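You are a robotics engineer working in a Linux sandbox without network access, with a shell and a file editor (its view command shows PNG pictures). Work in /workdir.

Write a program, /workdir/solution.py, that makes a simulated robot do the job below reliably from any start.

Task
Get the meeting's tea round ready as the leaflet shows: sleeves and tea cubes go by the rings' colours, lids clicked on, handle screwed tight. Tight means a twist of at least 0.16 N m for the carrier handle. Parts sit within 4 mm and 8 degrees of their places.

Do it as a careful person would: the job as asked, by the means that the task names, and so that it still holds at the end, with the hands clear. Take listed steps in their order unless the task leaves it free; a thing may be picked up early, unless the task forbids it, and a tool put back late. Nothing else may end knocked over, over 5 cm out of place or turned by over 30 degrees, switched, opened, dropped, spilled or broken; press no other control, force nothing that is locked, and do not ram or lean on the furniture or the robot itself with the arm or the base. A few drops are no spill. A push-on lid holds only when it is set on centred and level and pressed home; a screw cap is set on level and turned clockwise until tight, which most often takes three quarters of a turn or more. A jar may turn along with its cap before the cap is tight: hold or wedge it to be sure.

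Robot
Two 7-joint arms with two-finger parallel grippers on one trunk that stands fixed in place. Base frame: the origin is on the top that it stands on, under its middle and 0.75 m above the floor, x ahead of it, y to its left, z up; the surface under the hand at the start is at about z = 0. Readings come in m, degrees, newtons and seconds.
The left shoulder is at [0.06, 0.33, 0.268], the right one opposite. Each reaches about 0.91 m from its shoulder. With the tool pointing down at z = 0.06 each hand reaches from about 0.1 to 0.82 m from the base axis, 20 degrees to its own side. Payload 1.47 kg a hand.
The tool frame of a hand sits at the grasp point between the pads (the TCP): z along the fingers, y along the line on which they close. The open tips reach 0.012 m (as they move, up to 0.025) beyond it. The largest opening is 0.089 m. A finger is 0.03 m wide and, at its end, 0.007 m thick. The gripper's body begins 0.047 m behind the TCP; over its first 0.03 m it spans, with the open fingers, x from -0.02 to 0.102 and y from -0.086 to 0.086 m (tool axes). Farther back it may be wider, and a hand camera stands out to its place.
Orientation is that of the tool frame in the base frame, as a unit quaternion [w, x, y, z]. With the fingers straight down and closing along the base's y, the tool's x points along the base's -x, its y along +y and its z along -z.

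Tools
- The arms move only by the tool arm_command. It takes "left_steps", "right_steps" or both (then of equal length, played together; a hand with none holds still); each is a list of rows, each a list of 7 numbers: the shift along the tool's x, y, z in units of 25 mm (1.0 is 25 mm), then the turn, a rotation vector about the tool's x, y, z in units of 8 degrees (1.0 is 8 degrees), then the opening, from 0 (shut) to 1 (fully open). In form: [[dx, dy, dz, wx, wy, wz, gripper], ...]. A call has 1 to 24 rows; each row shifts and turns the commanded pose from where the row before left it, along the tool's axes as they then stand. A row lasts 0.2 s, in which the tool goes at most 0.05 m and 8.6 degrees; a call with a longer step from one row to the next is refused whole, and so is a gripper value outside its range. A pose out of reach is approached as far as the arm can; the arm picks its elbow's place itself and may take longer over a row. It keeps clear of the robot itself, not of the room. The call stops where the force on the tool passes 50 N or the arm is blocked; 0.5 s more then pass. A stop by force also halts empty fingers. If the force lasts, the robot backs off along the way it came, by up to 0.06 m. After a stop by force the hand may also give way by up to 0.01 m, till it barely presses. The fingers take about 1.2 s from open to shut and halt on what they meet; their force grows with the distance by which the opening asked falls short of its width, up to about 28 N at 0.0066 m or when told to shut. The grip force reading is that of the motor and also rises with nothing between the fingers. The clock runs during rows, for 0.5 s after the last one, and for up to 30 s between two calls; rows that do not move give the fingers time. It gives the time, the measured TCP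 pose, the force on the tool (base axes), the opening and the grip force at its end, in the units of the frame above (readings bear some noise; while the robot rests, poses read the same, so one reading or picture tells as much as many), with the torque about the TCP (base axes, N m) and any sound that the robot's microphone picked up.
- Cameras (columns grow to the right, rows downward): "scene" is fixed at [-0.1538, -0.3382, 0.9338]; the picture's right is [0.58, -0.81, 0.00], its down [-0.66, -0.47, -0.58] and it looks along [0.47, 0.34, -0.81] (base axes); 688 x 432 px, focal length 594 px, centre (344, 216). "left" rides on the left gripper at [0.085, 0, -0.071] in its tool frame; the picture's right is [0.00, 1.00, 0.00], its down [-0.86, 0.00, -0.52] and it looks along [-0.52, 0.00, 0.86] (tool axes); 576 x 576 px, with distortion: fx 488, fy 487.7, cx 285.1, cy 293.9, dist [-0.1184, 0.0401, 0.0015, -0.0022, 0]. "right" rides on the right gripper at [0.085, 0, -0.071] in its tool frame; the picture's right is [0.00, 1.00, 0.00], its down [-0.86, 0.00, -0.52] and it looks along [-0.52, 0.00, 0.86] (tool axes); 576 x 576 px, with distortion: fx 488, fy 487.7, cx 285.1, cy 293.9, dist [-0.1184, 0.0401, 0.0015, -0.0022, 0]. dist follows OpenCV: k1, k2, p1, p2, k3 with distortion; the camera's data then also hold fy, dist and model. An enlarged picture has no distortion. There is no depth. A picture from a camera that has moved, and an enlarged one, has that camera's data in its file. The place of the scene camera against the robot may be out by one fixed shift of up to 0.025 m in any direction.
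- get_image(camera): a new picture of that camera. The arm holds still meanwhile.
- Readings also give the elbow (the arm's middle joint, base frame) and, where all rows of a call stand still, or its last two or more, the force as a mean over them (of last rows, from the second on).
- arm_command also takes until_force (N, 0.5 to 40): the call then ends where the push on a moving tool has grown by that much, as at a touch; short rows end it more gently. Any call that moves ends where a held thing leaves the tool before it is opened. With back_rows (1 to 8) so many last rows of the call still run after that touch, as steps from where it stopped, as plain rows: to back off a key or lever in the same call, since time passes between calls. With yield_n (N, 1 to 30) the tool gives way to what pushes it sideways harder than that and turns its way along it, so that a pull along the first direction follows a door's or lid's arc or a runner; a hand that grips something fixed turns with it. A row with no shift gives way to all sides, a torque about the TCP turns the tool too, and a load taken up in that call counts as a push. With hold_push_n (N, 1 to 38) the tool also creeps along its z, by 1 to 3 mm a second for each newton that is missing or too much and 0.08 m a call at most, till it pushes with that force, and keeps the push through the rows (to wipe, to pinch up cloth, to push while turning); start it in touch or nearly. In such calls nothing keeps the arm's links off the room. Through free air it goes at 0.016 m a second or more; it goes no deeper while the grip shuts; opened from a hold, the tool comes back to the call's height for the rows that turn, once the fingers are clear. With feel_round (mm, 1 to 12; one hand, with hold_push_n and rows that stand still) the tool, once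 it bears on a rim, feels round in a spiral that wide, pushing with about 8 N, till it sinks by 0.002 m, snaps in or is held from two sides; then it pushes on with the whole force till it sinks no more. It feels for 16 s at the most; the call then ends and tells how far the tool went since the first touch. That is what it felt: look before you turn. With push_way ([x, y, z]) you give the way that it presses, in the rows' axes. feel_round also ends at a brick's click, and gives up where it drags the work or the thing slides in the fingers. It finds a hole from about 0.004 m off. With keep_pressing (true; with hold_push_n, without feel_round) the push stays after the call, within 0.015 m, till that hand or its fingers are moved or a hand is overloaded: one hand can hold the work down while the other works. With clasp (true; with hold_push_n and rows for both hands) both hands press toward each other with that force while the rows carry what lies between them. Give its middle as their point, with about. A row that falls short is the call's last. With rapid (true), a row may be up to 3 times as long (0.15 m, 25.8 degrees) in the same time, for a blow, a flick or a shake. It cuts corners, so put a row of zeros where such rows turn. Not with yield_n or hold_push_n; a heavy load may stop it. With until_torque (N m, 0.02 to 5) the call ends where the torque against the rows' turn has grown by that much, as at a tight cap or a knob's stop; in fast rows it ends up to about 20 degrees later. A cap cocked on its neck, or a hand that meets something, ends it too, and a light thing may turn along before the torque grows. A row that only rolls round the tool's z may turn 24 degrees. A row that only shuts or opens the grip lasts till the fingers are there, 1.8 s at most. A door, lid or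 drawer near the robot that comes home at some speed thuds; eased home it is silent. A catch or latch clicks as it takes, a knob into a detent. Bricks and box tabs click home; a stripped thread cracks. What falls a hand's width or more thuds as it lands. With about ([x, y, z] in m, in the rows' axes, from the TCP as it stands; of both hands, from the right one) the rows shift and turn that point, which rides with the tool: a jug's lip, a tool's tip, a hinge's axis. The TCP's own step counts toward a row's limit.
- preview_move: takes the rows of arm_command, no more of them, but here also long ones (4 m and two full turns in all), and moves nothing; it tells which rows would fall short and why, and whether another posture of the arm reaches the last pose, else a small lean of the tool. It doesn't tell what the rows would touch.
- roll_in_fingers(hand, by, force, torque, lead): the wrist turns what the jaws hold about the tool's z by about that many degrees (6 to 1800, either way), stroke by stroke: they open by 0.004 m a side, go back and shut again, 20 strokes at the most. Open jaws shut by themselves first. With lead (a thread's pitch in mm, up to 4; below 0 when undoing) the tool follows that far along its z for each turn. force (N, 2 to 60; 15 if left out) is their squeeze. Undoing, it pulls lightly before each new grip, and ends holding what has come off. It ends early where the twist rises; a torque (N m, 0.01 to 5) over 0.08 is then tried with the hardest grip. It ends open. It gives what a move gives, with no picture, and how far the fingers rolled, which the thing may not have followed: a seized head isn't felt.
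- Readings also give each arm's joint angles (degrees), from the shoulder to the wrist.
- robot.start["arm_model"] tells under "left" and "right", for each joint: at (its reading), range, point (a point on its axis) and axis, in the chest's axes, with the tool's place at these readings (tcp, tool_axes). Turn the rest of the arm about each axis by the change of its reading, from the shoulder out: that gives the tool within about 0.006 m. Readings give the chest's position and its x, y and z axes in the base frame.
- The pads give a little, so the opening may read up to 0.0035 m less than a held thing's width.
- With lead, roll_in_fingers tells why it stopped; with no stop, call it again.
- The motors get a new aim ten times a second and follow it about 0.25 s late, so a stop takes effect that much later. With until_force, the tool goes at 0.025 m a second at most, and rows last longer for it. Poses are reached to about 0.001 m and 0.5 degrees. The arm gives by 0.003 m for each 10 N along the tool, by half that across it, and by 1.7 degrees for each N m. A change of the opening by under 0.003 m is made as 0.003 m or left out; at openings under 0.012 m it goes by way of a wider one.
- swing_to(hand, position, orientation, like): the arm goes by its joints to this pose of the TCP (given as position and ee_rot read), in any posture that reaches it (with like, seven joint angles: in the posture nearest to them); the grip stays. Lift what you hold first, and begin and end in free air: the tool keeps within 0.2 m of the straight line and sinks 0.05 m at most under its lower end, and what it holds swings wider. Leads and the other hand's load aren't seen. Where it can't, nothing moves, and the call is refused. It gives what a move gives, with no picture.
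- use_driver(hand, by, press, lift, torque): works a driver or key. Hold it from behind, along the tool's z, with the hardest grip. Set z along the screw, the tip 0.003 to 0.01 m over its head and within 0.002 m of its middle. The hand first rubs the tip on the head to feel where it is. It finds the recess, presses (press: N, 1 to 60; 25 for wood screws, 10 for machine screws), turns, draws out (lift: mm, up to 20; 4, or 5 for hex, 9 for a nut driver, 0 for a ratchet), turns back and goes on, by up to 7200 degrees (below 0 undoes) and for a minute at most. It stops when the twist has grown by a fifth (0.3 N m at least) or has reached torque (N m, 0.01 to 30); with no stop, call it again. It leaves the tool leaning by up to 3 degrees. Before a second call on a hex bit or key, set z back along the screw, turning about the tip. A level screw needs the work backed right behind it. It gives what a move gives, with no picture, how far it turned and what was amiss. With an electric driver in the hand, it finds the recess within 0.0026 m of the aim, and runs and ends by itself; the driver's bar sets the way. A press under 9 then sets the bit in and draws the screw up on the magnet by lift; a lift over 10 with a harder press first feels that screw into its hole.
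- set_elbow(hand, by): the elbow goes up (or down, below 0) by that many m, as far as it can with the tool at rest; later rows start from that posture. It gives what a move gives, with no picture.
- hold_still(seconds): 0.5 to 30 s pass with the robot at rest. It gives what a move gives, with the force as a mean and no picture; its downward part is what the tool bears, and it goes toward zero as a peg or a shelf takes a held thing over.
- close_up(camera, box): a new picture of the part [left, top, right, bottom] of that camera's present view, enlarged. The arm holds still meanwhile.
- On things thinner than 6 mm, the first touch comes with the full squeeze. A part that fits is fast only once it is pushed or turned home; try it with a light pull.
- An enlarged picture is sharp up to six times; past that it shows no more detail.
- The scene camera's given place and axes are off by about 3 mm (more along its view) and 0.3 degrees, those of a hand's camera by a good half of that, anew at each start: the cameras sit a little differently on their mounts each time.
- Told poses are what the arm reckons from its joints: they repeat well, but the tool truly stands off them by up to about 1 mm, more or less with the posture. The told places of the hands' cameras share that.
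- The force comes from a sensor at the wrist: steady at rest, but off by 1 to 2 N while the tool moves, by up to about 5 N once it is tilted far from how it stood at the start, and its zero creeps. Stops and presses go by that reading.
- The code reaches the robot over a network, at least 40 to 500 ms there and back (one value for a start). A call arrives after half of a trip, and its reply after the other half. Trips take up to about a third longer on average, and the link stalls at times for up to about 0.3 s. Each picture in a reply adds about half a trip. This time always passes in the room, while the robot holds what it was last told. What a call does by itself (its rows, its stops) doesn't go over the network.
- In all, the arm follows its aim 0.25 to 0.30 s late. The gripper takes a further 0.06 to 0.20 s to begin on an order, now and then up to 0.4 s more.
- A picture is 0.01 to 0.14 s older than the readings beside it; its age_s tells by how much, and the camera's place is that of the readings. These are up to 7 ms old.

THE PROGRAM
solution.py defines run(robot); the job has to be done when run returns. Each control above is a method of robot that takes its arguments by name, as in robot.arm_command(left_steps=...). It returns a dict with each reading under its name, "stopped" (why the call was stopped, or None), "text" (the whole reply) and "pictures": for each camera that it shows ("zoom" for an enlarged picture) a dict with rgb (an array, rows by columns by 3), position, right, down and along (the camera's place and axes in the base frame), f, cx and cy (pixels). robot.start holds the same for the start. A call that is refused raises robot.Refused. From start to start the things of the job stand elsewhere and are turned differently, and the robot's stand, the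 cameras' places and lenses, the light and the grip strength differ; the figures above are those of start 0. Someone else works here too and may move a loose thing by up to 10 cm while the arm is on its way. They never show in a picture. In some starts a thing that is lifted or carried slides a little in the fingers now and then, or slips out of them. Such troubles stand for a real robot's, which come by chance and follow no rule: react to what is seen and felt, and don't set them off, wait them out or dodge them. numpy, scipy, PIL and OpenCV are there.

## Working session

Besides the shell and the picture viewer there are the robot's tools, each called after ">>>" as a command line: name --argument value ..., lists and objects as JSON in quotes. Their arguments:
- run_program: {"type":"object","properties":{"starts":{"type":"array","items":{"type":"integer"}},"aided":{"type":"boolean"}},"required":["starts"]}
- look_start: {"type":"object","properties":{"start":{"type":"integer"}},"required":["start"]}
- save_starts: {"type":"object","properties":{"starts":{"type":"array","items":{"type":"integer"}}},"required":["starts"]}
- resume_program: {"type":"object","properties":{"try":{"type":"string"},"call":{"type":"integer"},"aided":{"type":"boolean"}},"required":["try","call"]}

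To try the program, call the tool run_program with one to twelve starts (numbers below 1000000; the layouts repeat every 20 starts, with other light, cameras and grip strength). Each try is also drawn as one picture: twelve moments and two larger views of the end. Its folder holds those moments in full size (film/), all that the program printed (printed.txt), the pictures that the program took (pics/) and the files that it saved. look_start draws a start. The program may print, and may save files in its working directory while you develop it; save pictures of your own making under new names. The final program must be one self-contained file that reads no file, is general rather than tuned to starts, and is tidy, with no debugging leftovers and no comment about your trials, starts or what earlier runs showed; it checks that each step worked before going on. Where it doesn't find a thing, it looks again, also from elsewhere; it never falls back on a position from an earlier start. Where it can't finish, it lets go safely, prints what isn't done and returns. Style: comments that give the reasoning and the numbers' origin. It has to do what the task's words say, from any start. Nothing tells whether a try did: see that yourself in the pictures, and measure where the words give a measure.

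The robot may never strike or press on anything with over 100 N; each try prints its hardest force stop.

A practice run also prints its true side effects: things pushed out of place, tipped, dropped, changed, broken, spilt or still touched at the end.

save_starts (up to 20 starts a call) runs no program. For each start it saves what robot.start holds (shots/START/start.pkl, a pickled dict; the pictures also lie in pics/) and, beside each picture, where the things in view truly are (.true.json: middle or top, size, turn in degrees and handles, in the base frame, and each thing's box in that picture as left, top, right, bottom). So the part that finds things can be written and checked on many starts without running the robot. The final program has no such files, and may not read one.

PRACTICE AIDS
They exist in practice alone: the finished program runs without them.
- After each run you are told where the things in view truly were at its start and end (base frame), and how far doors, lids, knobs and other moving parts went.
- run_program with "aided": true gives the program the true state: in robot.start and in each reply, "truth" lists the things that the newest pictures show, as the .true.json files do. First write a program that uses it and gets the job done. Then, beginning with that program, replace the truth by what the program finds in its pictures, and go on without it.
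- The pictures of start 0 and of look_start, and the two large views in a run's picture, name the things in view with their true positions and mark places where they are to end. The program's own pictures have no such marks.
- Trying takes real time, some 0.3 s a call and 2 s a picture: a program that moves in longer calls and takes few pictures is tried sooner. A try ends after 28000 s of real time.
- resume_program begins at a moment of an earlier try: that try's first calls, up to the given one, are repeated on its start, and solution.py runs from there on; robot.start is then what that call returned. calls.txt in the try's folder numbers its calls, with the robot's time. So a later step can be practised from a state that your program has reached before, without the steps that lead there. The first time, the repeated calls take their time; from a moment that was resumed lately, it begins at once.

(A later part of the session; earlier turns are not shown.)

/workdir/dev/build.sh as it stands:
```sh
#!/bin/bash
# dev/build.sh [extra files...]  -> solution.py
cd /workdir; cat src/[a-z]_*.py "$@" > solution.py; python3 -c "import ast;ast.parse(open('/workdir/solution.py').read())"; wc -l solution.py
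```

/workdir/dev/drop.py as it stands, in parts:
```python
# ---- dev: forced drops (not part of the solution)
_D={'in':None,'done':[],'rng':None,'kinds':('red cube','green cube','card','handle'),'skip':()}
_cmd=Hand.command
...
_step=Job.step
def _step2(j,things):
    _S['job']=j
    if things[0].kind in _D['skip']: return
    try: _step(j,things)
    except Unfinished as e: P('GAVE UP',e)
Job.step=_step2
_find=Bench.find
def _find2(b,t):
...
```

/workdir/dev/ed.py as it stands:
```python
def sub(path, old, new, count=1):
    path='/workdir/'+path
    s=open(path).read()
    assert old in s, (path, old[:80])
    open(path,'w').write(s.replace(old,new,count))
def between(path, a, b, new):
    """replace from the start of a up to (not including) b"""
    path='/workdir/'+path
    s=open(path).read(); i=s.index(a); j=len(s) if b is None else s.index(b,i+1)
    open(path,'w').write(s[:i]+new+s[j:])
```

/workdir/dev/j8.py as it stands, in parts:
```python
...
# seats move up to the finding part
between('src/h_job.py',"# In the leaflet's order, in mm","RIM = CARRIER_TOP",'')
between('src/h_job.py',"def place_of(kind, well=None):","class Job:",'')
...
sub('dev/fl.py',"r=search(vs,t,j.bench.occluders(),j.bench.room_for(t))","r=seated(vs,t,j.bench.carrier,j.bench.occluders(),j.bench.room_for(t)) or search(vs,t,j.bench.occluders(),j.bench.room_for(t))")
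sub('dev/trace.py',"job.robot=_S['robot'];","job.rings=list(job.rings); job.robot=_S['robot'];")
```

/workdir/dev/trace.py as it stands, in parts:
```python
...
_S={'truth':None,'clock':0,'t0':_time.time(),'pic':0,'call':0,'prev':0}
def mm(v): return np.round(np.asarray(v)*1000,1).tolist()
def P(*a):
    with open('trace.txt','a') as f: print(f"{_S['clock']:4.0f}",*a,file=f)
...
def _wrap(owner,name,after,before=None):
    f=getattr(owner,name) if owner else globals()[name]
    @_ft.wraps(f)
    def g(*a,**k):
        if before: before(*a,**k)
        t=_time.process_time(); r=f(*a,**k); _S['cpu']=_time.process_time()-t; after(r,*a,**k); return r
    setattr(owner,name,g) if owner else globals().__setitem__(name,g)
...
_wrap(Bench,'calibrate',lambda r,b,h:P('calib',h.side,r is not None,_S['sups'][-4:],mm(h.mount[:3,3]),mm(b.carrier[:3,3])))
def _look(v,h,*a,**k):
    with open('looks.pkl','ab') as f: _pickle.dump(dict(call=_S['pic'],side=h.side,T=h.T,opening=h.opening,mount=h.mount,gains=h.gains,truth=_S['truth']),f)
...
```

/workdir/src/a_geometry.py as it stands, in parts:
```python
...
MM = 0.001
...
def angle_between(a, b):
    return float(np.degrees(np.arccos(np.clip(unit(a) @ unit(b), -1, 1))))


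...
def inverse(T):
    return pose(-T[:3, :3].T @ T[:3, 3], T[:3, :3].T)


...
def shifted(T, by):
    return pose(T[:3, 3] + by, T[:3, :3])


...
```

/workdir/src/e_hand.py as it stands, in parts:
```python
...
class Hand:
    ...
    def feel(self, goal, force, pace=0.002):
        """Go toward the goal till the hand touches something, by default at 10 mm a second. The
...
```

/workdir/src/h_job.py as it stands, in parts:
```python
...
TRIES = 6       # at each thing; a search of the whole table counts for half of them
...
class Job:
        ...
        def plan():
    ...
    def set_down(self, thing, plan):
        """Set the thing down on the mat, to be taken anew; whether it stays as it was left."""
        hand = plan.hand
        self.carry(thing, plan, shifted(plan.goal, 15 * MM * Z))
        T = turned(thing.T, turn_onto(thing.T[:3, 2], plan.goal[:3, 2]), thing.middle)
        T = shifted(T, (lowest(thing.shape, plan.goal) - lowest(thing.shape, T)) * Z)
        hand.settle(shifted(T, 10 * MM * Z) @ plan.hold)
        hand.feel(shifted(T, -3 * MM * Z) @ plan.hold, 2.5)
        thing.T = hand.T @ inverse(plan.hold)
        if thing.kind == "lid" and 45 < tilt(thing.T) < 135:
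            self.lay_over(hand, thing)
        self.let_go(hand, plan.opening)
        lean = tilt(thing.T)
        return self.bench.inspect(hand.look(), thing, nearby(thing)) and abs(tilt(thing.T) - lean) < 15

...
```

View /workdir/dev/v.png

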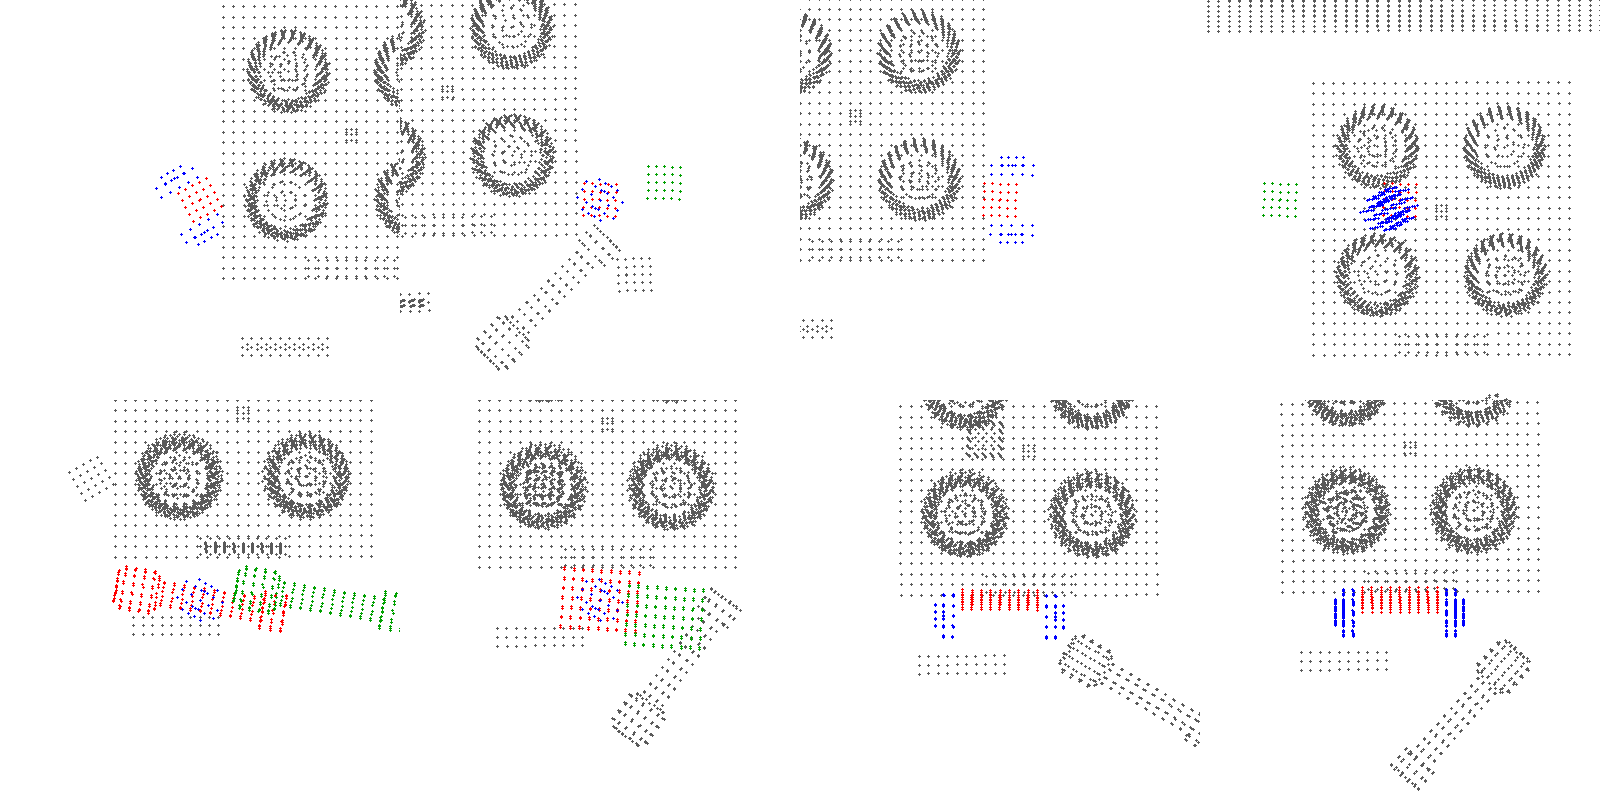

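```bash
cd /workdir && for r in runs/028_start*; do echo == $r; awk '/DROP card/{f=1} /take handle/{f=0} f' $r/trace.txt | grep -E "load|inspect|plan card (l|r)|=>" | cut -c1-140 | head -16; done 2>/dev/null | head -90
```

```text
== runs/028_start101
== runs/028_start103
1797 plan card right lean18/0 roll-71/145 open70 goal[320, -252] cpu0.5 
1811   inspect#891 card 1.00 @[182,31,5] t105 err[-0.5,-0.2,-2.6] tt104 yaw0 
1817   inspect#894 card 1.00 @[181,31,6] t104 err[-0.7,-0.2,-2.3] tt104 yaw1 
1829   load#900 card 1.0 1.0 @[343,-259,24] t90 err[0.7,0.6,-0.8] tt89 yaw48 w 56.0 moved [-0.7, 0.2, 0.9]
1845   inspect#910 card 1.00 @[344,-260,9] t94 err[2.3,0.1,-1.1] tt90 yaw-2 
1845 plan card right lean34/60 roll-33/-50 open70 goal[342, -190] cpu0.7 
1853   inspect#914 card 1.00 @[341,-259,8] t89 err[-1.3,1.0,-1.6] tt90 yaw-0 
1853 plan card right lean29/60 roll-34/-50 open70 goal[342, -190] cpu0.7 
1862   inspect#919 card 1.00 @[341,-259,9] t89 err[-1.0,1.3,-1.0] tt90 yaw-15 
1872   load#925 card 1.0 1.0 @[344,-190,45] t0 err[1.7,-0.2,-0.6] tt1 yaw0 w 56.0 moved [0.9, 0.0, 1.6]
1887   inspect#935 card 0.56 @[345,-194,30] t13 err[-21.4,4.4,20.0] tt90 yaw7 
1887 plan card right lean22/0 roll47/34 open18 goal[283, 0] cpu0.0 
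1896   inspect#940 card 0.53 @[345,-187,34] t9 err[-21.4,10.9,23.7] tt90 yaw-3 
1896 plan card right lean9/0 roll38/34 open18 goal[283, 0] cpu0.0 
1904   inspect#945 card 0.03 @[341,-200,31] t0 err[-24.9,-1.9,21.0] tt90 yaw-6 LOST
1947 plan card right lean30/60 roll-43/-50 open70 goal[342, -190] cpu0.5 
== runs/028_start105
== runs/028_start107
 838 plan card right lean0/0 roll20/30 open18 goal[282, 50] cpu0.0 
 843   inspect#578 card 0.98 @[222,100,31] t0 err[-0.4,0.4,-0.0] tt0 yaw0 
 848   inspect#581 card 0.87 @[221,101,31] t0 err[-0.6,0.9,-0.0] tt0 yaw0 
 854   load#587 card 1.0 1.0 @[282,48,80] t2 err[-0.2,0.1,-1.1] tt0 yaw-0 w 3.8 moved [-2.5, -0.0, 1.5]
 872   inspect#599 card 0.94 @[281,50,59] t4 err[-0.4,-0.2,-0.2] tt4 yaw-0 
 872   => card OK 0.54
== runs/028_start109
1053 plan card right lean14/0 roll20/31 open18 goal[282, 49] cpu0.0 
1058   inspect#615 card 1.00 @[221,99,31] t0 err[-0.5,-4.2,-6.0] tt14 yaw0 
1058 plan card right lean0/0 roll20/31 open18 goal[282, 49] cpu0.0 
1066   inspect#620 card 0.83 @[222,100,31] t0 err[-0.5,-2.9,-6.0] tt14 yaw0 
1082 plan card right lean4/0 roll20/31 open18 goal[282, 49] cpu0.0 
1087   inspect#635 card 1.00 @[223,97,34] t13 err[-0.5,-1.1,-2.0] tt14 yaw2 
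1087 plan card right lean13/0 roll22/31 open18 goal[282, 49] cpu0.0 
1095   inspect#640 card 0.85 @[223,97,34] t13 err[-0.6,-1.2,-1.9] tt14 yaw1 
1102   load#646 card 1.0 1.0 @[281,50,79] t1 err[-0.4,-1.5,-1.5] tt0 yaw-0 w 4.0 moved [1.0, -0.8, 1.5]
1125   inspect#658 card 1.00 @[282,50,59] t0 err[-0.9,-0.0,-0.0] tt0 yaw1 
1125   => card OK 0.19
== runs/028_start113
 945 plan card left lean10/0 roll46/15 open70 goal[390, 352] cpu0.7 
 956   inspect#591 card 0.94 @[252,132,14] t79 err[0.8,0.1,-0.5] tt78 yaw-23 
 961   inspect#594 card 0.97 @[250,132,13] t78 err[-0.6,-0.3,-0.9] tt78 yaw-0 
 968   inspect#599 card 0.97 @[251,130,12] t80 err[-0.1,0.0,-1.6] tt80 yaw-2 
 968 plan card left lean10/0 roll47/15 open70 goal[390, 352] cpu0.8 
 972   inspect#603 card 1.00 @[251,130,12] t81 err[-0.0,-0.0,-1.6] tt80 yaw-6 
 977   inspect#606 card 0.94 @[250,130,13] t80 err[-0.6,-0.1,-1.5] tt80 yaw-2 
 986   load#612 card 1.0 1.0 @[411,359,24] t90 err[-1.9,-0.1,-1.4] tt90 yaw58 w 56.0 moved [-0.4, 0.1, 1.8]
 999   inspect#622 card 1.00 @[411,358,8] t87 err[-1.8,-0.6,-1.6] tt90 yaw-1 
 999 plan card left lean35/52 roll15/47 open70 goal[411, 430] cpu0.5 
1003   inspect#626 card 0.96 @[413,359,10] t90 err[-0.2,-0.1,-0.1] tt90 yaw0 
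1003 plan card left lean30/60 roll15/47 open70 goal[411, 430] cpu0.3 
1010   inspect#631 card 1.00 @[411,358,9] t90 err[-1.6,-0.5,-1.0] tt90 yaw7 
1019   load#637 card 1.0 1.0 @[411,430,46] t0 err[-0.6,0.0,-2.1] tt0 yaw-0 w 56.0 moved [0.1, -0.3, -0.1]
1028   inspect#644 card 1.00 @[411,429,29] t4 err[-0.1,0.2,-2.1] tt2 yaw-0 
1028 plan card left lean4/0 roll-46/-44 open18 goal[282, 99] cpu0.0 
== runs/028_start116
1034 plan card left lean0/20 roll61/15 open70 goal[342, 140] cpu4.0 
1046   inspect#561 card 1.00 @[267,-30,29] t23 err[-1.5,-1.2,-1.1] tt20 yaw-0 
1046 plan card left lean3/20 roll62/15 open70 goal[342, 140] cpu2.8 
1057   inspect#566 card 0.88 @[267,-30,29] t23 err[-1.4,-0.8,-0.7] tt20 yaw0 
1066   load#572 card 0.96 0.96 @[343,138,44] t2 err[-0.4,-0.6,-2.1] tt2 yaw-1 w 55.9 moved [1.1, 0.5, 2.0]
1082   inspect#582 card 1.00 @[343,138,29] t1 err[-0.2,-1.0,-1.9] tt0 yaw-1 
1082 plan card left lean1/0 roll-76/-30 open18 goal[282, -51] cpu0.0 
1089   inspect#586 card 1.00 @[343,137,31] t0 err[0.3,-1.8,-0.0] tt0 yaw-1 
1095   inspect#589 card 1.00 @[343,137,31] t0 err[0.2,-2.0,-0.0] tt0 yaw-1 
1106   load#595 card 1.0 1.0 @[282,-50,80] t1 err[-0.4,-0.9,-0.9] tt0 yaw0 w 3.9 moved [-1.6, 0.2, 1.3]
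1123   inspect#605 card 1.00 @[282,-52,59] t0 err[0.0,-1.6,0.0] tt0 yaw-0 
1123   => card OK 0.18
== runs/028_start118
 998 plan card left lean6/12 roll41/21 open70 goal[272, -40] cpu2.8 
1007   inspect#633 card 1.00 @[263,154,29] t33 err[-5.0,-2.8,-0.8] tt21 yaw0 
1007 plan card left lean10/30 roll48/21 open70 goal[272, -40] cpu4.9 
1018   inspect#638 card 0.69 @[262,153,29] t36 err[-6.0,-3.6,-0.5] tt21 yaw2 
1021   inspect#641 card 0.79 @[259,156,33] t45 err[-8.9,-1.1,3.3] tt21 yaw1 
1026   inspect#646 card 0.61 @[265,154,30] t30 err[-3.4,-3.0,-0.5] tt21 yaw1 
1026 plan card left lean16/30 roll50/21 open70 goal[272, -40] cpu4.2 
1034   inspect#650 card 0.80 @[273,162,34] t16 err[4.8,4.9,3.8] tt21 yaw-2 
1034 plan card left lean7/12 roll37/21 open70 goal[272, -40] cpu2.6 
1043   inspect#655 card 0.48 @[264,163,32] t38 err[-4.3,5.8,2.0] tt21 yaw-4 LOST
1057   inspect#659 card 0.33 @[264,167,19] t32 err[-4.0,9.6,-11.4] tt21 yaw-11 LOST
1057 plan card left lean5/30 roll45/21 open70 goal[272, -40] cpu4.3 
1068   inspect#663 card 1.00 @[267,159,27] t22 err[-1.1,1.7,-2.8] tt21 yaw1 
1068 plan card left lean11/12 roll40/21 open70 goal[272, -40] cpu4.6 
1078   inspect#668 card 0.45 @[266,161,31] t0 err[-2.0,3.8,1.0] tt21 yaw0 LOST
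    if not (arrived and self.bench.inspect(hand.look(), thing, [thing.T], 3 * MM)):
```

```bash
cd /workdir && python3 - <<'EOF'
exec(open('dev/ed.py').read())
sub('src/h_job.py','''        hand.feel(shifted(T, -3 * MM * Z) @ plan.hold, 2.5)
        thing.T = hand.T @ inverse(plan.hold)
        if thing.kind == "lid" and 45''','''        # The card stands on 4 mm only, so it mustn't be swung in the fingers by a touch that overshoots.
        hand.feel(shifted(T, -3 * MM * Z) @ plan.hold, 2.5, pace=0.0005 if thing.kind == "card" else 0.002)
        thing.T = hand.T @ inverse(plan.hold)
        if thing.kind == "lid" and 45''')
between('dev/drop.py','def _step2','_find=Bench','''def _step2(j):
    _S['job']=j
    try: _step(j)
    except Unfinished as e:
        P('GAVE UP',e); out=[t for t in j.bench.things if t.place is None and t.failures>=TRIES]
        if not out: raise
        for t in out:
            j.bench.things.remove(t)
            if not t.lost: j.bench.fixtures.append((t.shape,t.T))
Job.step=_step2
''')
sub('dev/trace.py','''def _look(v,h''','''_wrap(None,'choose_drag',lambda r,b,t:P('plan drag',t.name,'NONE' if r is None else f"{r[0].side} lean{angle_between(r[1][:3,2],-Z):.0f}/drag {mm(r[2])}"))
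_wrap(Job,'adopt',lambda r,j,t,*a:P('  => adopt',t.name,'OK 0' if r else 'FAILED'))
def _look(v,h''')
EOF
dev/build.sh dev/trace.py dev/drop.py; python3 dev/names.py 2>&1 | tail -3; grep -n "cloud(thing, \*receivers)\|def bodies" src/*.py; df -h /workdir | tail -1; du -sh runs
```

```text
2258 solution.py
unused ['_json']
unused methods ['persistent_id', 'persistent_load']
long lines [2115, 2120, 2132, 2135, 2136, 2147, 2153, 2163, 2165, 2166, 2167, 2168, 2170, 2171, 2174, 2202, 2212, 2231]
src/f_bench.py:44:    def bodies(self, *but):
src/g_plan.py:107:    cloud, goal_cloud = bench.cloud(thing), bench.cloud(thing, *receivers)
/dev/vda        252G  5.3G   76G   7% /
3.8G	runs
```

```bash
cd /workdir && sed -i "s/'kinds':('red cube','green cube','card','handle')/'kinds':('red cube','green cube','blue cube','card','handle')/" dev/drop.py && dev/build.sh dev/trace.py dev/drop.py && rm -rf dev/src_029 && cp -r src dev/src_029
```

```text
2258 solution.py
```

>>> run_program --starts '[122,124,126,128,130,131,134,137]' --aided true

```text
start 122: the program ran to its end; ended at 1478 s after 816 calls; force stops 0; side effects: none; picture: runs/029_start122/film.png
truly, at the start (base frame, m): green cup sleeve middle [0.357, 0.21, 0.022], turned -90.0 degrees; small tea cup middle [0.465, 0.364, 0.038], turned 93.0 degrees; green tea cube middle [0.26, -0.154, 0.02], turned -143.0 degrees; red cup sleeve middle [0.452, -0.11, 0.022], turned -90.0 degrees; small tea cup middle [0.364, -0.331, 0.038], turned 21.0 degrees; red tea cube middle [0.211, 0.199, 0.02], turned -124.0 degrees; yellow cup sleeve middle [0.357, -0.11, 0.022], turned -90.0 degrees; small tea cup middle [0.205, 0.385, 0.038], turned 52.0 degrees; yellow tea cube middle [0.194, 0.252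, 0.02], turned -53.0 degrees; blue cup sleeve middle [0.452, 0.21, 0.022], turned -90.0 degrees; small tea cup middle [0.258, -0.325, 0.038], turned 84.0 degrees; blue tea cube middle [0.202, -0.098, 0.02], turned -46.0 degrees; room card middle [0.222, 0.1, 0.031], turned -90.0 degrees; cup lid middle [0.446, 0.461, 0.015], turned -106.0 degrees; cup lid middle [0.494, -0.335, 0.014], turned -175.0 degrees; cup lid middle [0.325, 0.456, 0.016], turned -69.0 degrees
truly, at the end (base frame, m): green cup sleeve middle [0.427, 0.098, 0.044], turned -91.0 degrees; red cup sleeve middle [0.427, 0.003, 0.044], turned -74.0 degrees; yellow cup sleeve middle [0.331, 0.098, 0.044], turned -60.0 degrees; blue cup sleeve middle [0.331, 0.003, 0.044], turned -136.0 degrees; room card middle [0.278, 0.05, 0.059], turned -90.0 degrees; cup lid middle [0.427, 0.098, 0.078], turned -90.0 degrees; cup lid middle [0.427, 0.003, 0.078], turned -90.0 degrees; cup lid middle [0.331, 0.098, 0.078], turned -89.0 degrees; cup lid middle [0.331, 0.003, 0.078], turned -90.0 degrees; carrier handle middle [0.378, 0.051, 0.1], turned 111.0 degrees; wireless charging pad middle [0.36, -0.575, 0.005], turned -90.0 degrees; mobile phone middle [0.35, -0.715, 0.004], turned -6.0 degrees; charging pad cord middle [0.501, -0.657, 0.002]; tea towel middle [0.446, 0.765, 0.003], its own corners [[0.319, 0.865, 0.001], [0.319, 0.859, 0.003], [0.327, 0.86, 0.004], [0.33, 0.863, 0.007]], 26% lying open; charging pad plug middle [0.519, -0.679, 0.01], turned 163.0 degrees
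The tea round is ready.

start 124: the program crashed; ended at 1017 s after 642 calls; force stops 0; side effects: none; picture: runs/029_start124/film.png
truly, at the start (base frame, m): green cup sleeve middle [0.357, 0.16, 0.022], turned -90.0 degrees; small tea cup middle [0.496, 0.254, 0.038], turned -1.0 degrees; green tea cube middle [0.272, -0.284, 0.02], turned 12.0 degrees; red cup sleeve middle [0.452, -0.16, 0.022], turned -90.0 degrees; small tea cup middle [0.468, -0.277, 0.038], turned -127.0 degrees; red tea cube middle [0.179, 0.131, 0.016], turned -16.0 degrees; yellow cup sleeve middle [0.357, -0.16, 0.022], turned -90.0 degrees; small tea cup middle [0.357, 0.255, 0.038], turned -90.0 degrees; yellow tea cube middle [0.206, 0.212, 0.02], turned 90.0 degrees; blue cup sleeve middle [0.452, 0.16, 0.022], turned -90.0 degrees; small tea cup middle [0.337, -0.284, 0.038], turned 92.0 degrees; blue tea cube middle [0.177, -0.131, 0.016], turned 160.0 degrees; room card middle [0.222, 0.05, 0.031], turned -90.0 degrees; cup lid middle [0.461, 0.394, 0.017], turned 127.0 degrees; cup lid middle [0.451, -0.381, 0.017], turned 151.0 degrees; cup lid middle [0.348, 0.393, 0.017], turned -43.0 degrees
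truly, at the end (base frame, m): green cup sleeve middle [0.43, 0.047, 0.044], turned -104.0 degrees; small tea cup middle [0.43, 0.047, 0.044], turned -33.0 degrees; red cup sleeve middle [0.43, -0.048, 0.044], turned -74.0 degrees; small tea cup middle [0.431, -0.048, 0.044], turned -98.0 degrees; yellow cup sleeve middle [0.335, 0.047, 0.044], turned -60.0 degrees; small tea cup middle [0.334, 0.048, 0.044], turned -121.0 degrees; blue cup sleeve middle [0.334, -0.048, 0.044], turned -118.0 degrees; small tea cup middle [0.335, -0.048, 0.044], turned 122.0 degrees; room card middle [0.264, 0.033, 0.035], turned -75.0 degrees; cup lid middle [0.43, 0.047, 0.078], turned -92.0 degrees; cup lid middle [0.431, -0.048, 0.078], turned -91.0 degrees; cup lid middle [0.334, 0.048, 0.078], turned -90.0 degrees; cup lid middle [0.335, -0.048, 0.078], turned -91.0 degrees; carrier handle middle [0.2, -0.027, 0.019], turned 130.0 degrees; grey work board middle [0.347, 0.0, 0.01], turned -90.0 degrees; cup carrier middle [0.376, 0.0, 0.029], turned -90.0 degrees
an)
  File "solution.py", line 2144, in g
    t=_time.process_time(); r=f(*a,**k); _S['cpu']=_time.process_time()-t; after(r,*a,**k); return r
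                              ~^^^^^^^^
  File "solution.py", line 2144, in g
    t=_time.process_time(); r=f(*a,**k); _S['cpu']=_time.process_time()-t; after(r,*a,**k); return r
                              ~^^^^^^^^
  File "solution.py", line 1815, in take
    if not bench.inspect(view, thing, nearby(thing)):
           ~~~~~~~~~~~~~^^^^^^^^^^^^^^^^^^^^^^^^^^^^
  File "solution.py", line 2144, in g
    t=_time.process_time(); r=f(*a,**k); _S['cpu']=_time.process_time()-t; after(r,*a,**k); return r
                              ~^^^^^^^^
  File "solution.py", line 1401, in inspect
    self.search([view])
    ~~~~~~~~~~~^^^^^^^^
  File "solution.py", line 2144, in g
    t=_time.process_time(); r=f(*a,**k); _S['cpu']=_time.process_time()-t; after(r,*a,**k); return r
                              ~^^^^^^^^
  File "solution.py", line 1338, in search
    for thing, (_, T) in zip(lost, found or search(views, lost[0], others, allowed)):
                                            ~~~~~~^^^^^^^^^^^^^^^^^^^^^^^^^^^^^^^^^
  File "solution.py", line 916, in search
    score, T = weighed(witnesses, starts, 4 * MM)
               ~~~~~~~^^^^^^^^^^^^^^^^^^^^^^^^^^^
  File "solution.py", line 903, in weighed
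    score, T = best_pose(views, thing, starts, others, reach)
               ~~~~~~~~~^^^^^^^^^^^^^^^^^^^^^^^^^^^^^^^^^^^^^
  File "solution.py", line 2144, in g
    t=_time.process_time(); r=f(*a,**k); _S['cpu']=_time.process_time()-t; after(r,*a,**k); return r
                              ~^^^^^^^^
  File "solution.py", line 859, in best_pose
    starts = sorted(starts, key=rough)[-12 if thing.fallen else -6:] if len(starts) > 30 else starts
             ~~~~~~^^^^^^^^^^^^^^^^^^^
  File "solution.py", line 847, in rough
    clear = np.hstack([match_edges(v, thing.outline(T), T, reach / v.pixel_size(T[:3, 3]), colour=thing.tint)[3]
                       ~~~~~~~~~~~^^^^^^^^^^^^^^^^^^^^^^^^^^^^^^^^^^^^^^^^^^^^^^^^^^^^^^^^^^^^^^^^^^^^^^^^^^^
  File "solution.py", line 414, in match_edges
    seen = view.sees(points, others) & (view.sample(view.counted, view.project(points))[:, 0] > 0)
                                        ~~~~~~~~~~~^^^^^^^^^^^^^^^^^^^^^^^^^^^^^^^^^^^^
  File "solution.py", line 374, in sample
    grid = pixels.reshape(len(pixels), -1, 2)
ValueError: cannot reshape array of size 0 into shape (0,newaxis,2)

start 126: the program crashed; ended at 1046 s after 613 calls; force stops 0; side effects: none; picture: runs/029_start126/film.png
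truly, at the start (base frame, m): green cup sleeve middle [0.287, 0.166, 0.022], turned -74.0 degrees; small tea cup middle [0.427, 0.27, 0.038], turned -162.0 degrees; green tea cube middle [0.149, -0.188, 0.02], turned -96.0 degrees; red cup sleeve middle [0.393, -0.161, 0.022], turned 28.0 degrees; small tea cup middle [0.402, -0.255, 0.038], turned -90.0 degrees; red tea cube middle [0.143, 0.184, 0.02], turned -106.0 degrees; yellow cup sleeve middle [0.307, -0.16, 0.022], turned -90.0 degrees; small tea cup middle [0.194, 0.335, 0.038], turned 22.0 degrees; yellow tea cube middle [0.163, 0.254, 0.02], turned -135.0 degrees; blue cup sleeve middle [0.402, 0.16, 0.022], turned -90.0 degrees; small tea cup middle [0.202, -0.332, 0.038], turned -95.0 degrees; blue tea cube middle [0.166, -0.146, 0.02], turned 139.0 degrees; room card middle [0.172, 0.05, 0.031], turned -90.0 degrees; cup lid middle [0.403, 0.376, 0.017], turned -179.0 degrees; cup lid middle [0.389, -0.389, 0.017], turned -15.0 degrees; cup lid middle [0.31, 0.274, 0.017], turned 149.0 degrees
truly, at the end (base frame, m): green cup sleeve middle [0.38, 0.048, 0.044], turned -104.0 degrees; red cup sleeve middle [0.381, -0.048, 0.044], turned 32.0 degrees; yellow cup sleeve middle [0.284, 0.047, 0.044], turned -43.0 degrees; room card middle [0.201, 0.031, 0.014], turned -90.0 degrees; cup lid middle [0.38, 0.047, 0.078], turned -90.0 degrees; cup lid middle [0.381, -0.048, 0.078], turned -91.0 degrees; cup lid middle [0.285, -0.048, 0.078], turned -93.0 degrees; carrier handle middle [0.175, -0.055, 0.072], turned -90.0 degrees; grey work board middle [0.297, 0.0, 0.01], turned -90.0 degrees; cup carrier middle [0.326, 0.0, 0.029], turned -90.0 degrees; wireless charging pad middle [0.31, -0.625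, 0.005], turned -90.0 degrees; tea round leaflet middle [0.56, 0.0, 0.133], turned -90.0 degrees; mobile phone middle [0.3, -0.765, 0.004], turned -6.0 degrees; charging pad cord middle [0.45, -0.707, 0.002]; charging pad plug middle [0.469, -0.729, 0.01], turned 163.0 degrees
^^^^^
  File "solution.py", line 2144, in g
    t=_time.process_time(); r=f(*a,**k); _S['cpu']=_time.process_time()-t; after(r,*a,**k); return r
                              ~^^^^^^^^
  File "solution.py", line 1829, in take
    if self.go_round(thing, chosen):
       ~~~~~~~~~~~~~^^^^^^^^^^^^^^^
  File "solution.py", line 1848, in go_round
    if not (arrived and self.bench.inspect(hand.look(), thing, [thing.T], 3 * MM)):
                        ~~~~~~~~~~~~~~~~~~^^^^^^^^^^^^^^^^^^^^^^^^^^^^^^^^^^^^^^^
  File "solution.py", line 2144, in g
    t=_time.process_time(); r=f(*a,**k); _S['cpu']=_time.process_time()-t; after(r,*a,**k); return r
                              ~^^^^^^^^
  File "solution.py", line 1401, in inspect
    self.search([view])
    ~~~~~~~~~~~^^^^^^^^
  File "solution.py", line 2144, in g
    t=_time.process_time(); r=f(*a,**k); _S['cpu']=_time.process_time()-t; after(r,*a,**k); return r
                              ~^^^^^^^^
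  File "solution.py", line 1338, in search
    for thing, (_, T) in zip(lost, found or search(views, lost[0], others, allowed)):
                                            ~~~~~~^^^^^^^^^^^^^^^^^^^^^^^^^^^^^^^^^
  File "solution.py", line 916, in search
    score, T = weighed(witnesses, starts, 4 * MM)
               ~~~~~~~^^^^^^^^^^^^^^^^^^^^^^^^^^^
  File "solution.py", line 903, in weighed
    score, T = best_pose(views, thing, starts, others, reach)
               ~~~~~~~~~^^^^^^^^^^^^^^^^^^^^^^^^^^^^^^^^^^^^^
  File "solution.py", line 2144, in g
    t=_time.process_time(); r=f(*a,**k); _S['cpu']=_time.process_time()-t; after(r,*a,**k); return r
                              ~^^^^^^^^
  File "solution.py", line 859, in best_pose
    starts = sorted(starts, key=rough)[-12 if thing.fallen else -6:] if len(starts) > 30 else starts
             ~~~~~~^^^^^^^^^^^^^^^^^^^
  File "solution.py", line 847, in rough
    clear = np.hstack([match_edges(v, thing.outline(T), T, reach / v.pixel_size(T[:3, 3]), colour=thing.tint)[3]
                       ~~~~~~~~~~~^^^^^^^^^^^^^^^^^^^^^^^^^^^^^^^^^^^^^^^^^^^^^^^^^^^^^^^^^^^^^^^^^^^^^^^^^^^
  File "solution.py", line 414, in match_edges
    seen = view.sees(points, others) & (view.sample(view.counted, view.project(points))[:, 0] > 0)
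                                        ~~~~~~~~~~~^^^^^^^^^^^^^^^^^^^^^^^^^^^^^^^^^^^^
  File "solution.py", line 374, in sample
    grid = pixels.reshape(len(pixels), -1, 2)
ValueError: cannot reshape array of size 0 into shape (0,newaxis,2)

start 128: the program ran to its end; ended at 2247 s after 886 calls; force stops 0; side effects: none; picture: runs/029_start128/film.png
truly, at the start (base frame, m): green cup sleeve middle [0.357, 0.21, 0.022], turned -90.0 degrees; small tea cup middle [0.452, 0.305, 0.038], turned -90.0 degrees; green tea cube middle [0.233, -0.281, 0.02], turned -72.0 degrees; red cup sleeve middle [0.452, -0.11, 0.022], turned -90.0 degrees; small tea cup middle [0.483, -0.218, 0.038], turned 66.0 degrees; red tea cube middle [0.223, 0.16, 0.02], turned 166.0 degrees; yellow cup sleeve middle [0.357, -0.11, 0.022], turned -90.0 degrees; small tea cup middle [0.24, 0.384, 0.038], turned 12.0 degrees; yellow tea cube middle [0.194, 0.284, 0.02], turned 52.0 degrees; blue cup sleeve middle [0.452, 0.21, 0.022], turned -90.0 degrees; small tea cup middle [0.317, -0.206, 0.038], turned 99.0 degrees; blue tea cube middle [0.221, -0.168, 0.02], turned -133.0 degrees; room card middle [0.222, 0.1, 0.031], turned -90.0 degrees; cup lid middle [0.485, 0.434, 0.015], turned 62.0 degrees; cup lid middle [0.509, -0.307, 0.015], turned -2.0 degrees; cup lid middle [0.359, 0.299, 0.017], turned 97.0 degrees
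truly, at the end (base frame, m): green cup sleeve middle [0.431, 0.098, 0.044], turned -57.0 degrees; red cup sleeve middle [0.431, 0.002, 0.044], turned -93.0 degrees; yellow cup sleeve middle [0.335, 0.098, 0.044], turned -76.0 degrees; blue cup sleeve middle [0.335, 0.003, 0.044], turned -119.0 degrees; room card middle [0.433, 0.317, 0.01], turned -61.0 degrees; cup lid middle [0.431, 0.098, 0.078], turned -91.0 degrees; cup lid middle [0.431, 0.003, 0.078], turned -90.0 degrees; cup lid middle [0.336, 0.098, 0.078], turned -91.0 degrees; cup lid middle [0.334, 0.002, 0.078], turned -90.0 degrees; carrier handle middle [0.247, -0.53, 0.015], turned -78.0 degrees; wireless charging pad middle [0.36, -0.575, 0.005], turned -90.0 degrees; mobile phone middle [0.35, -0.715, 0.004], turned -6.0 degrees; charging pad cord middle [0.5, -0.657, 0.002]; tea towel middle [0.446, 0.765, 0.003], its own corners [[0.32, 0.865, 0.001], [0.319, 0.859, 0.003], [0.327, 0.86, 0.004], [0.33, 0.863, 0.007]], 26% lying open
The tea round is ready.

start 130: the program ran to its end; ended at 1562 s after 857 calls; force stops 0; side effects: none; picture: runs/029_start130/film.png
truly, at the start (base frame, m): green cup sleeve middle [0.357, 0.31, 0.022], turned -90.0 degrees; small tea cup middle [0.177, 0.435, 0.035], turned -173.0 degrees; green tea cube middle [0.228, -0.038, 0.02], turned -15.0 degrees; red cup sleeve middle [0.452, -0.01, 0.022], turned -90.0 degrees; small tea cup middle [0.241, -0.117, 0.038], turned -31.0 degrees; red tea cube middle [0.242, 0.264, 0.02], turned 128.0 degrees; yellow cup sleeve middle [0.343, -0.007, 0.022], turned 164.0 degrees; small tea cup middle [0.357, 0.405, 0.038], turned -90.0 degrees; yellow tea cube middle [0.263, 0.365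, 0.02], turned -44.0 degrees; blue cup sleeve middle [0.452, 0.31, 0.022], turned -90.0 degrees; small tea cup middle [0.357, -0.105, 0.038], turned -90.0 degrees; blue tea cube middle [0.215, 0.035, 0.02], turned 25.0 degrees; room card middle [0.222, 0.2, 0.031], turned -90.0 degrees; cup lid middle [0.469, 0.511, 0.017], turned -40.0 degrees; cup lid middle [0.472, -0.224, 0.017], turned 149.0 degrees; cup lid middle [0.357, 0.5, 0.017], turned -90.0 degrees
truly, at the end (base frame, m): green cup sleeve middle [0.43, 0.199, 0.044], turned -105.0 degrees; red cup sleeve middle [0.43, 0.103, 0.044], turned -79.0 degrees; yellow cup sleeve middle [0.335, 0.199, 0.044], turned -178.0 degrees; blue cup sleeve middle [0.334, 0.104, 0.044], turned -117.0 degrees; room card middle [0.251, 0.142, 0.016], turned -90.0 degrees; cup lid middle [0.43, 0.199, 0.078], turned -91.0 degrees; cup lid middle [0.43, 0.104, 0.078], turned -91.0 degrees; cup lid middle [0.334, 0.198, 0.078], turned -89.0 degrees; cup lid middle [0.334, 0.104, 0.078], turned -90.0 degrees; carrier handle middle [0.382, 0.151, 0.1], turned 173.0 degrees; mobile phone middle [0.35, -0.615, 0.004], turned -6.0 degrees; wireless charging pad middle [0.36, -0.475, 0.005], turned -90.0 degrees; charging pad cord middle [0.5, -0.557, 0.002]
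The tea round is ready.

start 131: the program ran to its end; ended at 1253 s after 785 calls; force stops 0; side effects: none; picture: runs/029_start131/film.png
truly, at the start (base frame, m): green cup sleeve middle [0.357, 0.21, 0.022], turned -90.0 degrees; small tea cup middle [0.264, 0.21, 0.038], turned -111.0 degrees; green tea cube middle [0.165, -0.23, 0.012], turned -167.0 degrees; red cup sleeve middle [0.452, -0.11, 0.022], turned -90.0 degrees; small tea cup middle [0.354, -0.21, 0.038], turned -41.0 degrees; red tea cube middle [0.179, 0.126, 0.016], turned -90.0 degrees; yellow cup sleeve middle [0.321, -0.108, 0.022], turned 8.0 degrees; small tea cup middle [0.357, 0.305, 0.038], turned -90.0 degrees; yellow tea cube middle [0.223, 0.337, 0.02], turned 74.0 degrees; blue cup sleeve middle [0.452, 0.21, 0.022], turned -90.0 degrees; small tea cup middle [0.232, -0.299, 0.038], turned 143.0 degrees; blue tea cube middle [0.262, -0.11, 0.02], turned -90.0 degrees; room card middle [0.222, 0.1, 0.031], turned -90.0 degrees; cup lid middle [0.448, 0.366, 0.017], turned -11.0 degrees; cup lid middle [0.452, -0.3, 0.017], turned -90.0 degrees; cup lid middle [0.357, 0.4, 0.017], turned -90.0 degrees
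truly, at the end (base frame, m): green cup sleeve middle [0.43, 0.098, 0.044], turned -90.0 degrees; red cup sleeve middle [0.43, 0.002, 0.044], turned -72.0 degrees; yellow cup sleeve middle [0.335, 0.098, 0.044], turned 52.0 degrees; blue cup sleeve middle [0.335, 0.002, 0.044], turned -137.0 degrees; room card middle [0.283, 0.05, 0.059], turned -90.0 degrees; cup lid middle [0.431, 0.098, 0.078], turned -89.0 degrees; cup lid middle [0.431, 0.002, 0.078], turned -90.0 degrees; cup lid middle [0.335, 0.098, 0.078], turned -91.0 degrees; cup lid middle [0.335, 0.003, 0.078], turned -89.0 degrees; carrier handle middle [0.382, 0.05, 0.1], turned 107.0 degrees; wireless charging pad middle [0.36, -0.575, 0.005], turned -90.0 degrees; mobile phone middle [0.35, -0.715, 0.004], turned -6.0 degrees; charging pad cord middle [0.5, -0.657, 0.002]; tea towel middle [0.446, 0.765, 0.003], its own corners [[0.32, 0.865, 0.001], [0.319, 0.859, 0.003], [0.327, 0.86, 0.004], [0.33, 0.863, 0.007]], 26% lying open; charging pad plug middle [0.519, -0.679, 0.01], turned 163.0 degrees
The tea round is ready.

start 134: the program ran to its end; ended at 1402 s after 830 calls; force stops 0; side effects: none; picture: runs/029_start134/film.png
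truly, at the start (base frame, m): green cup sleeve middle [0.357, 0.21, 0.022], turned -90.0 degrees; small tea cup middle [0.253, 0.246, 0.038], turned 165.0 degrees; green tea cube middle [0.227, -0.223, 0.02], turned -122.0 degrees; red cup sleeve middle [0.452, -0.11, 0.022], turned -90.0 degrees; small tea cup middle [0.452, -0.205, 0.038], turned -90.0 degrees; red tea cube middle [0.181, 0.136, 0.017], turned -48.0 degrees; yellow cup sleeve middle [0.365, -0.175, 0.022], turned -45.0 degrees; small tea cup middle [0.205, 0.388, 0.038], turned 106.0 degrees; yellow tea cube middle [0.195, 0.317, 0.02], turned -78.0 degrees; blue cup sleeve middle [0.441, 0.202, 0.022], turned 148.0 degrees; small tea cup middle [0.179, -0.15, 0.035], turned -35.0 degrees; blue tea cube middle [0.273, -0.08, 0.02], turned -2.0 degrees; room card middle [0.222, 0.1, 0.031], turned -90.0 degrees; cup lid middle [0.447, 0.385, 0.017], turned 7.0 degrees; cup lid middle [0.431, -0.341, 0.017], turned -165.0 degrees; cup lid middle [0.357, 0.4, 0.017], turned -90.0 degrees
truly, at the end (base frame, m): green cup sleeve middle [0.431, 0.099, 0.044], turned -63.0 degrees; red cup sleeve middle [0.431, 0.003, 0.044], turned -73.0 degrees; yellow cup sleeve middle [0.334, 0.098, 0.044], turned -18.0 degrees; blue cup sleeve middle [0.335, 0.003, 0.044], turned 135.0 degrees; room card middle [0.282, 0.05, 0.059], turned 90.0 degrees; cup lid middle [0.431, 0.099, 0.078], turned -95.0 degrees; cup lid middle [0.431, 0.003, 0.078], turned -91.0 degrees; cup lid middle [0.334, 0.098, 0.078], turned -93.0 degrees; cup lid middle [0.335, 0.003, 0.078], turned -89.0 degrees; carrier handle middle [0.382, 0.05, 0.1], turned -170.0 degrees; wireless charging pad middle [0.36, -0.575, 0.005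], turned -90.0 degrees; mobile phone middle [0.35, -0.715, 0.004], turned -6.0 degrees; charging pad cord middle [0.501, -0.657, 0.002]; tea towel middle [0.446, 0.765, 0.003], its own corners [[0.319, 0.865, 0.001], [0.319, 0.859, 0.003], [0.327, 0.86, 0.004], [0.33, 0.863, 0.007]], 26% lying open
The tea round is ready.

start 137: the program ran to its end; ended at 1555 s after 832 calls; force stops 0; side effects: none; picture: runs/029_start137/film.png
truly, at the start (base frame, m): green cup sleeve middle [0.273, 0.196, 0.022], turned 81.0 degrees; small tea cup middle [0.185, 0.355, 0.038], turned -3.0 degrees; green tea cube middle [0.118, -0.165, 0.012], turned -102.0 degrees; red cup sleeve middle [0.402, -0.11, 0.022], turned -90.0 degrees; small tea cup middle [0.168, -0.236, 0.038], turned -13.0 degrees; red tea cube middle [0.176, 0.196, 0.02], turned 114.0 degrees; yellow cup sleeve middle [0.326, -0.126, 0.022], turned 85.0 degrees; small tea cup middle [0.331, 0.301, 0.038], turned -53.0 degrees; yellow tea cube middle [0.173, 0.277, 0.02], turned -57.0 degrees; blue cup sleeve middle [0.365, 0.207, 0.022], turned -98.0 degrees; small tea cup middle [0.307, -0.205, 0.038], turned -90.0 degrees; blue tea cube middle [0.157, -0.041, 0.02], turned -168.0 degrees; room card middle [0.172, 0.1, 0.031], turned -90.0 degrees; cup lid middle [0.434, 0.321, 0.017], turned -49.0 degrees; cup lid middle [0.395, -0.345, 0.017], turned 101.0 degrees; cup lid middle [0.265, -0.3, 0.017], turned 56.0 degrees
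truly, at the end (base frame, m): green cup sleeve middle [0.381, 0.097, 0.044], turned 38.0 degrees; red cup sleeve middle [0.381, 0.001, 0.044], turned -76.0 degrees; yellow cup sleeve middle [0.286, 0.098, 0.044], turned 84.0 degrees; blue cup sleeve middle [0.285, 0.001, 0.044], turned -127.0 degrees; room card middle [0.233, 0.05, 0.059], turned -90.0 degrees; cup lid middle [0.286, 0.097, 0.078], turned -89.0 degrees; cup lid middle [0.381, 0.001, 0.078], turned -91.0 degrees; cup lid middle [0.382, 0.097, 0.078], turned -91.0 degrees; cup lid middle [0.285, 0.002, 0.078], turned -92.0 degrees; carrier handle middle [0.333, 0.049, 0.1], turned -33.0 degrees; wireless charging pad middle [0.31, -0.575, 0.005], turned -90.0 degrees; mobile phone middle [0.3, -0.715, 0.004], turned -6.0 degrees; charging pad cord middle [0.451, -0.657, 0.002]; charging pad plug middle [0.469, -0.679, 0.01], turned 163.0 degrees; tea towel middle [0.396, 0.765, 0.003], its own corners [[0.269, 0.865, 0.001], [0.269, 0.859, 0.003], [0.277, 0.86, 0.004], [0.28, 0.863, 0.007]], 26% lying open
The tea round is ready.
```

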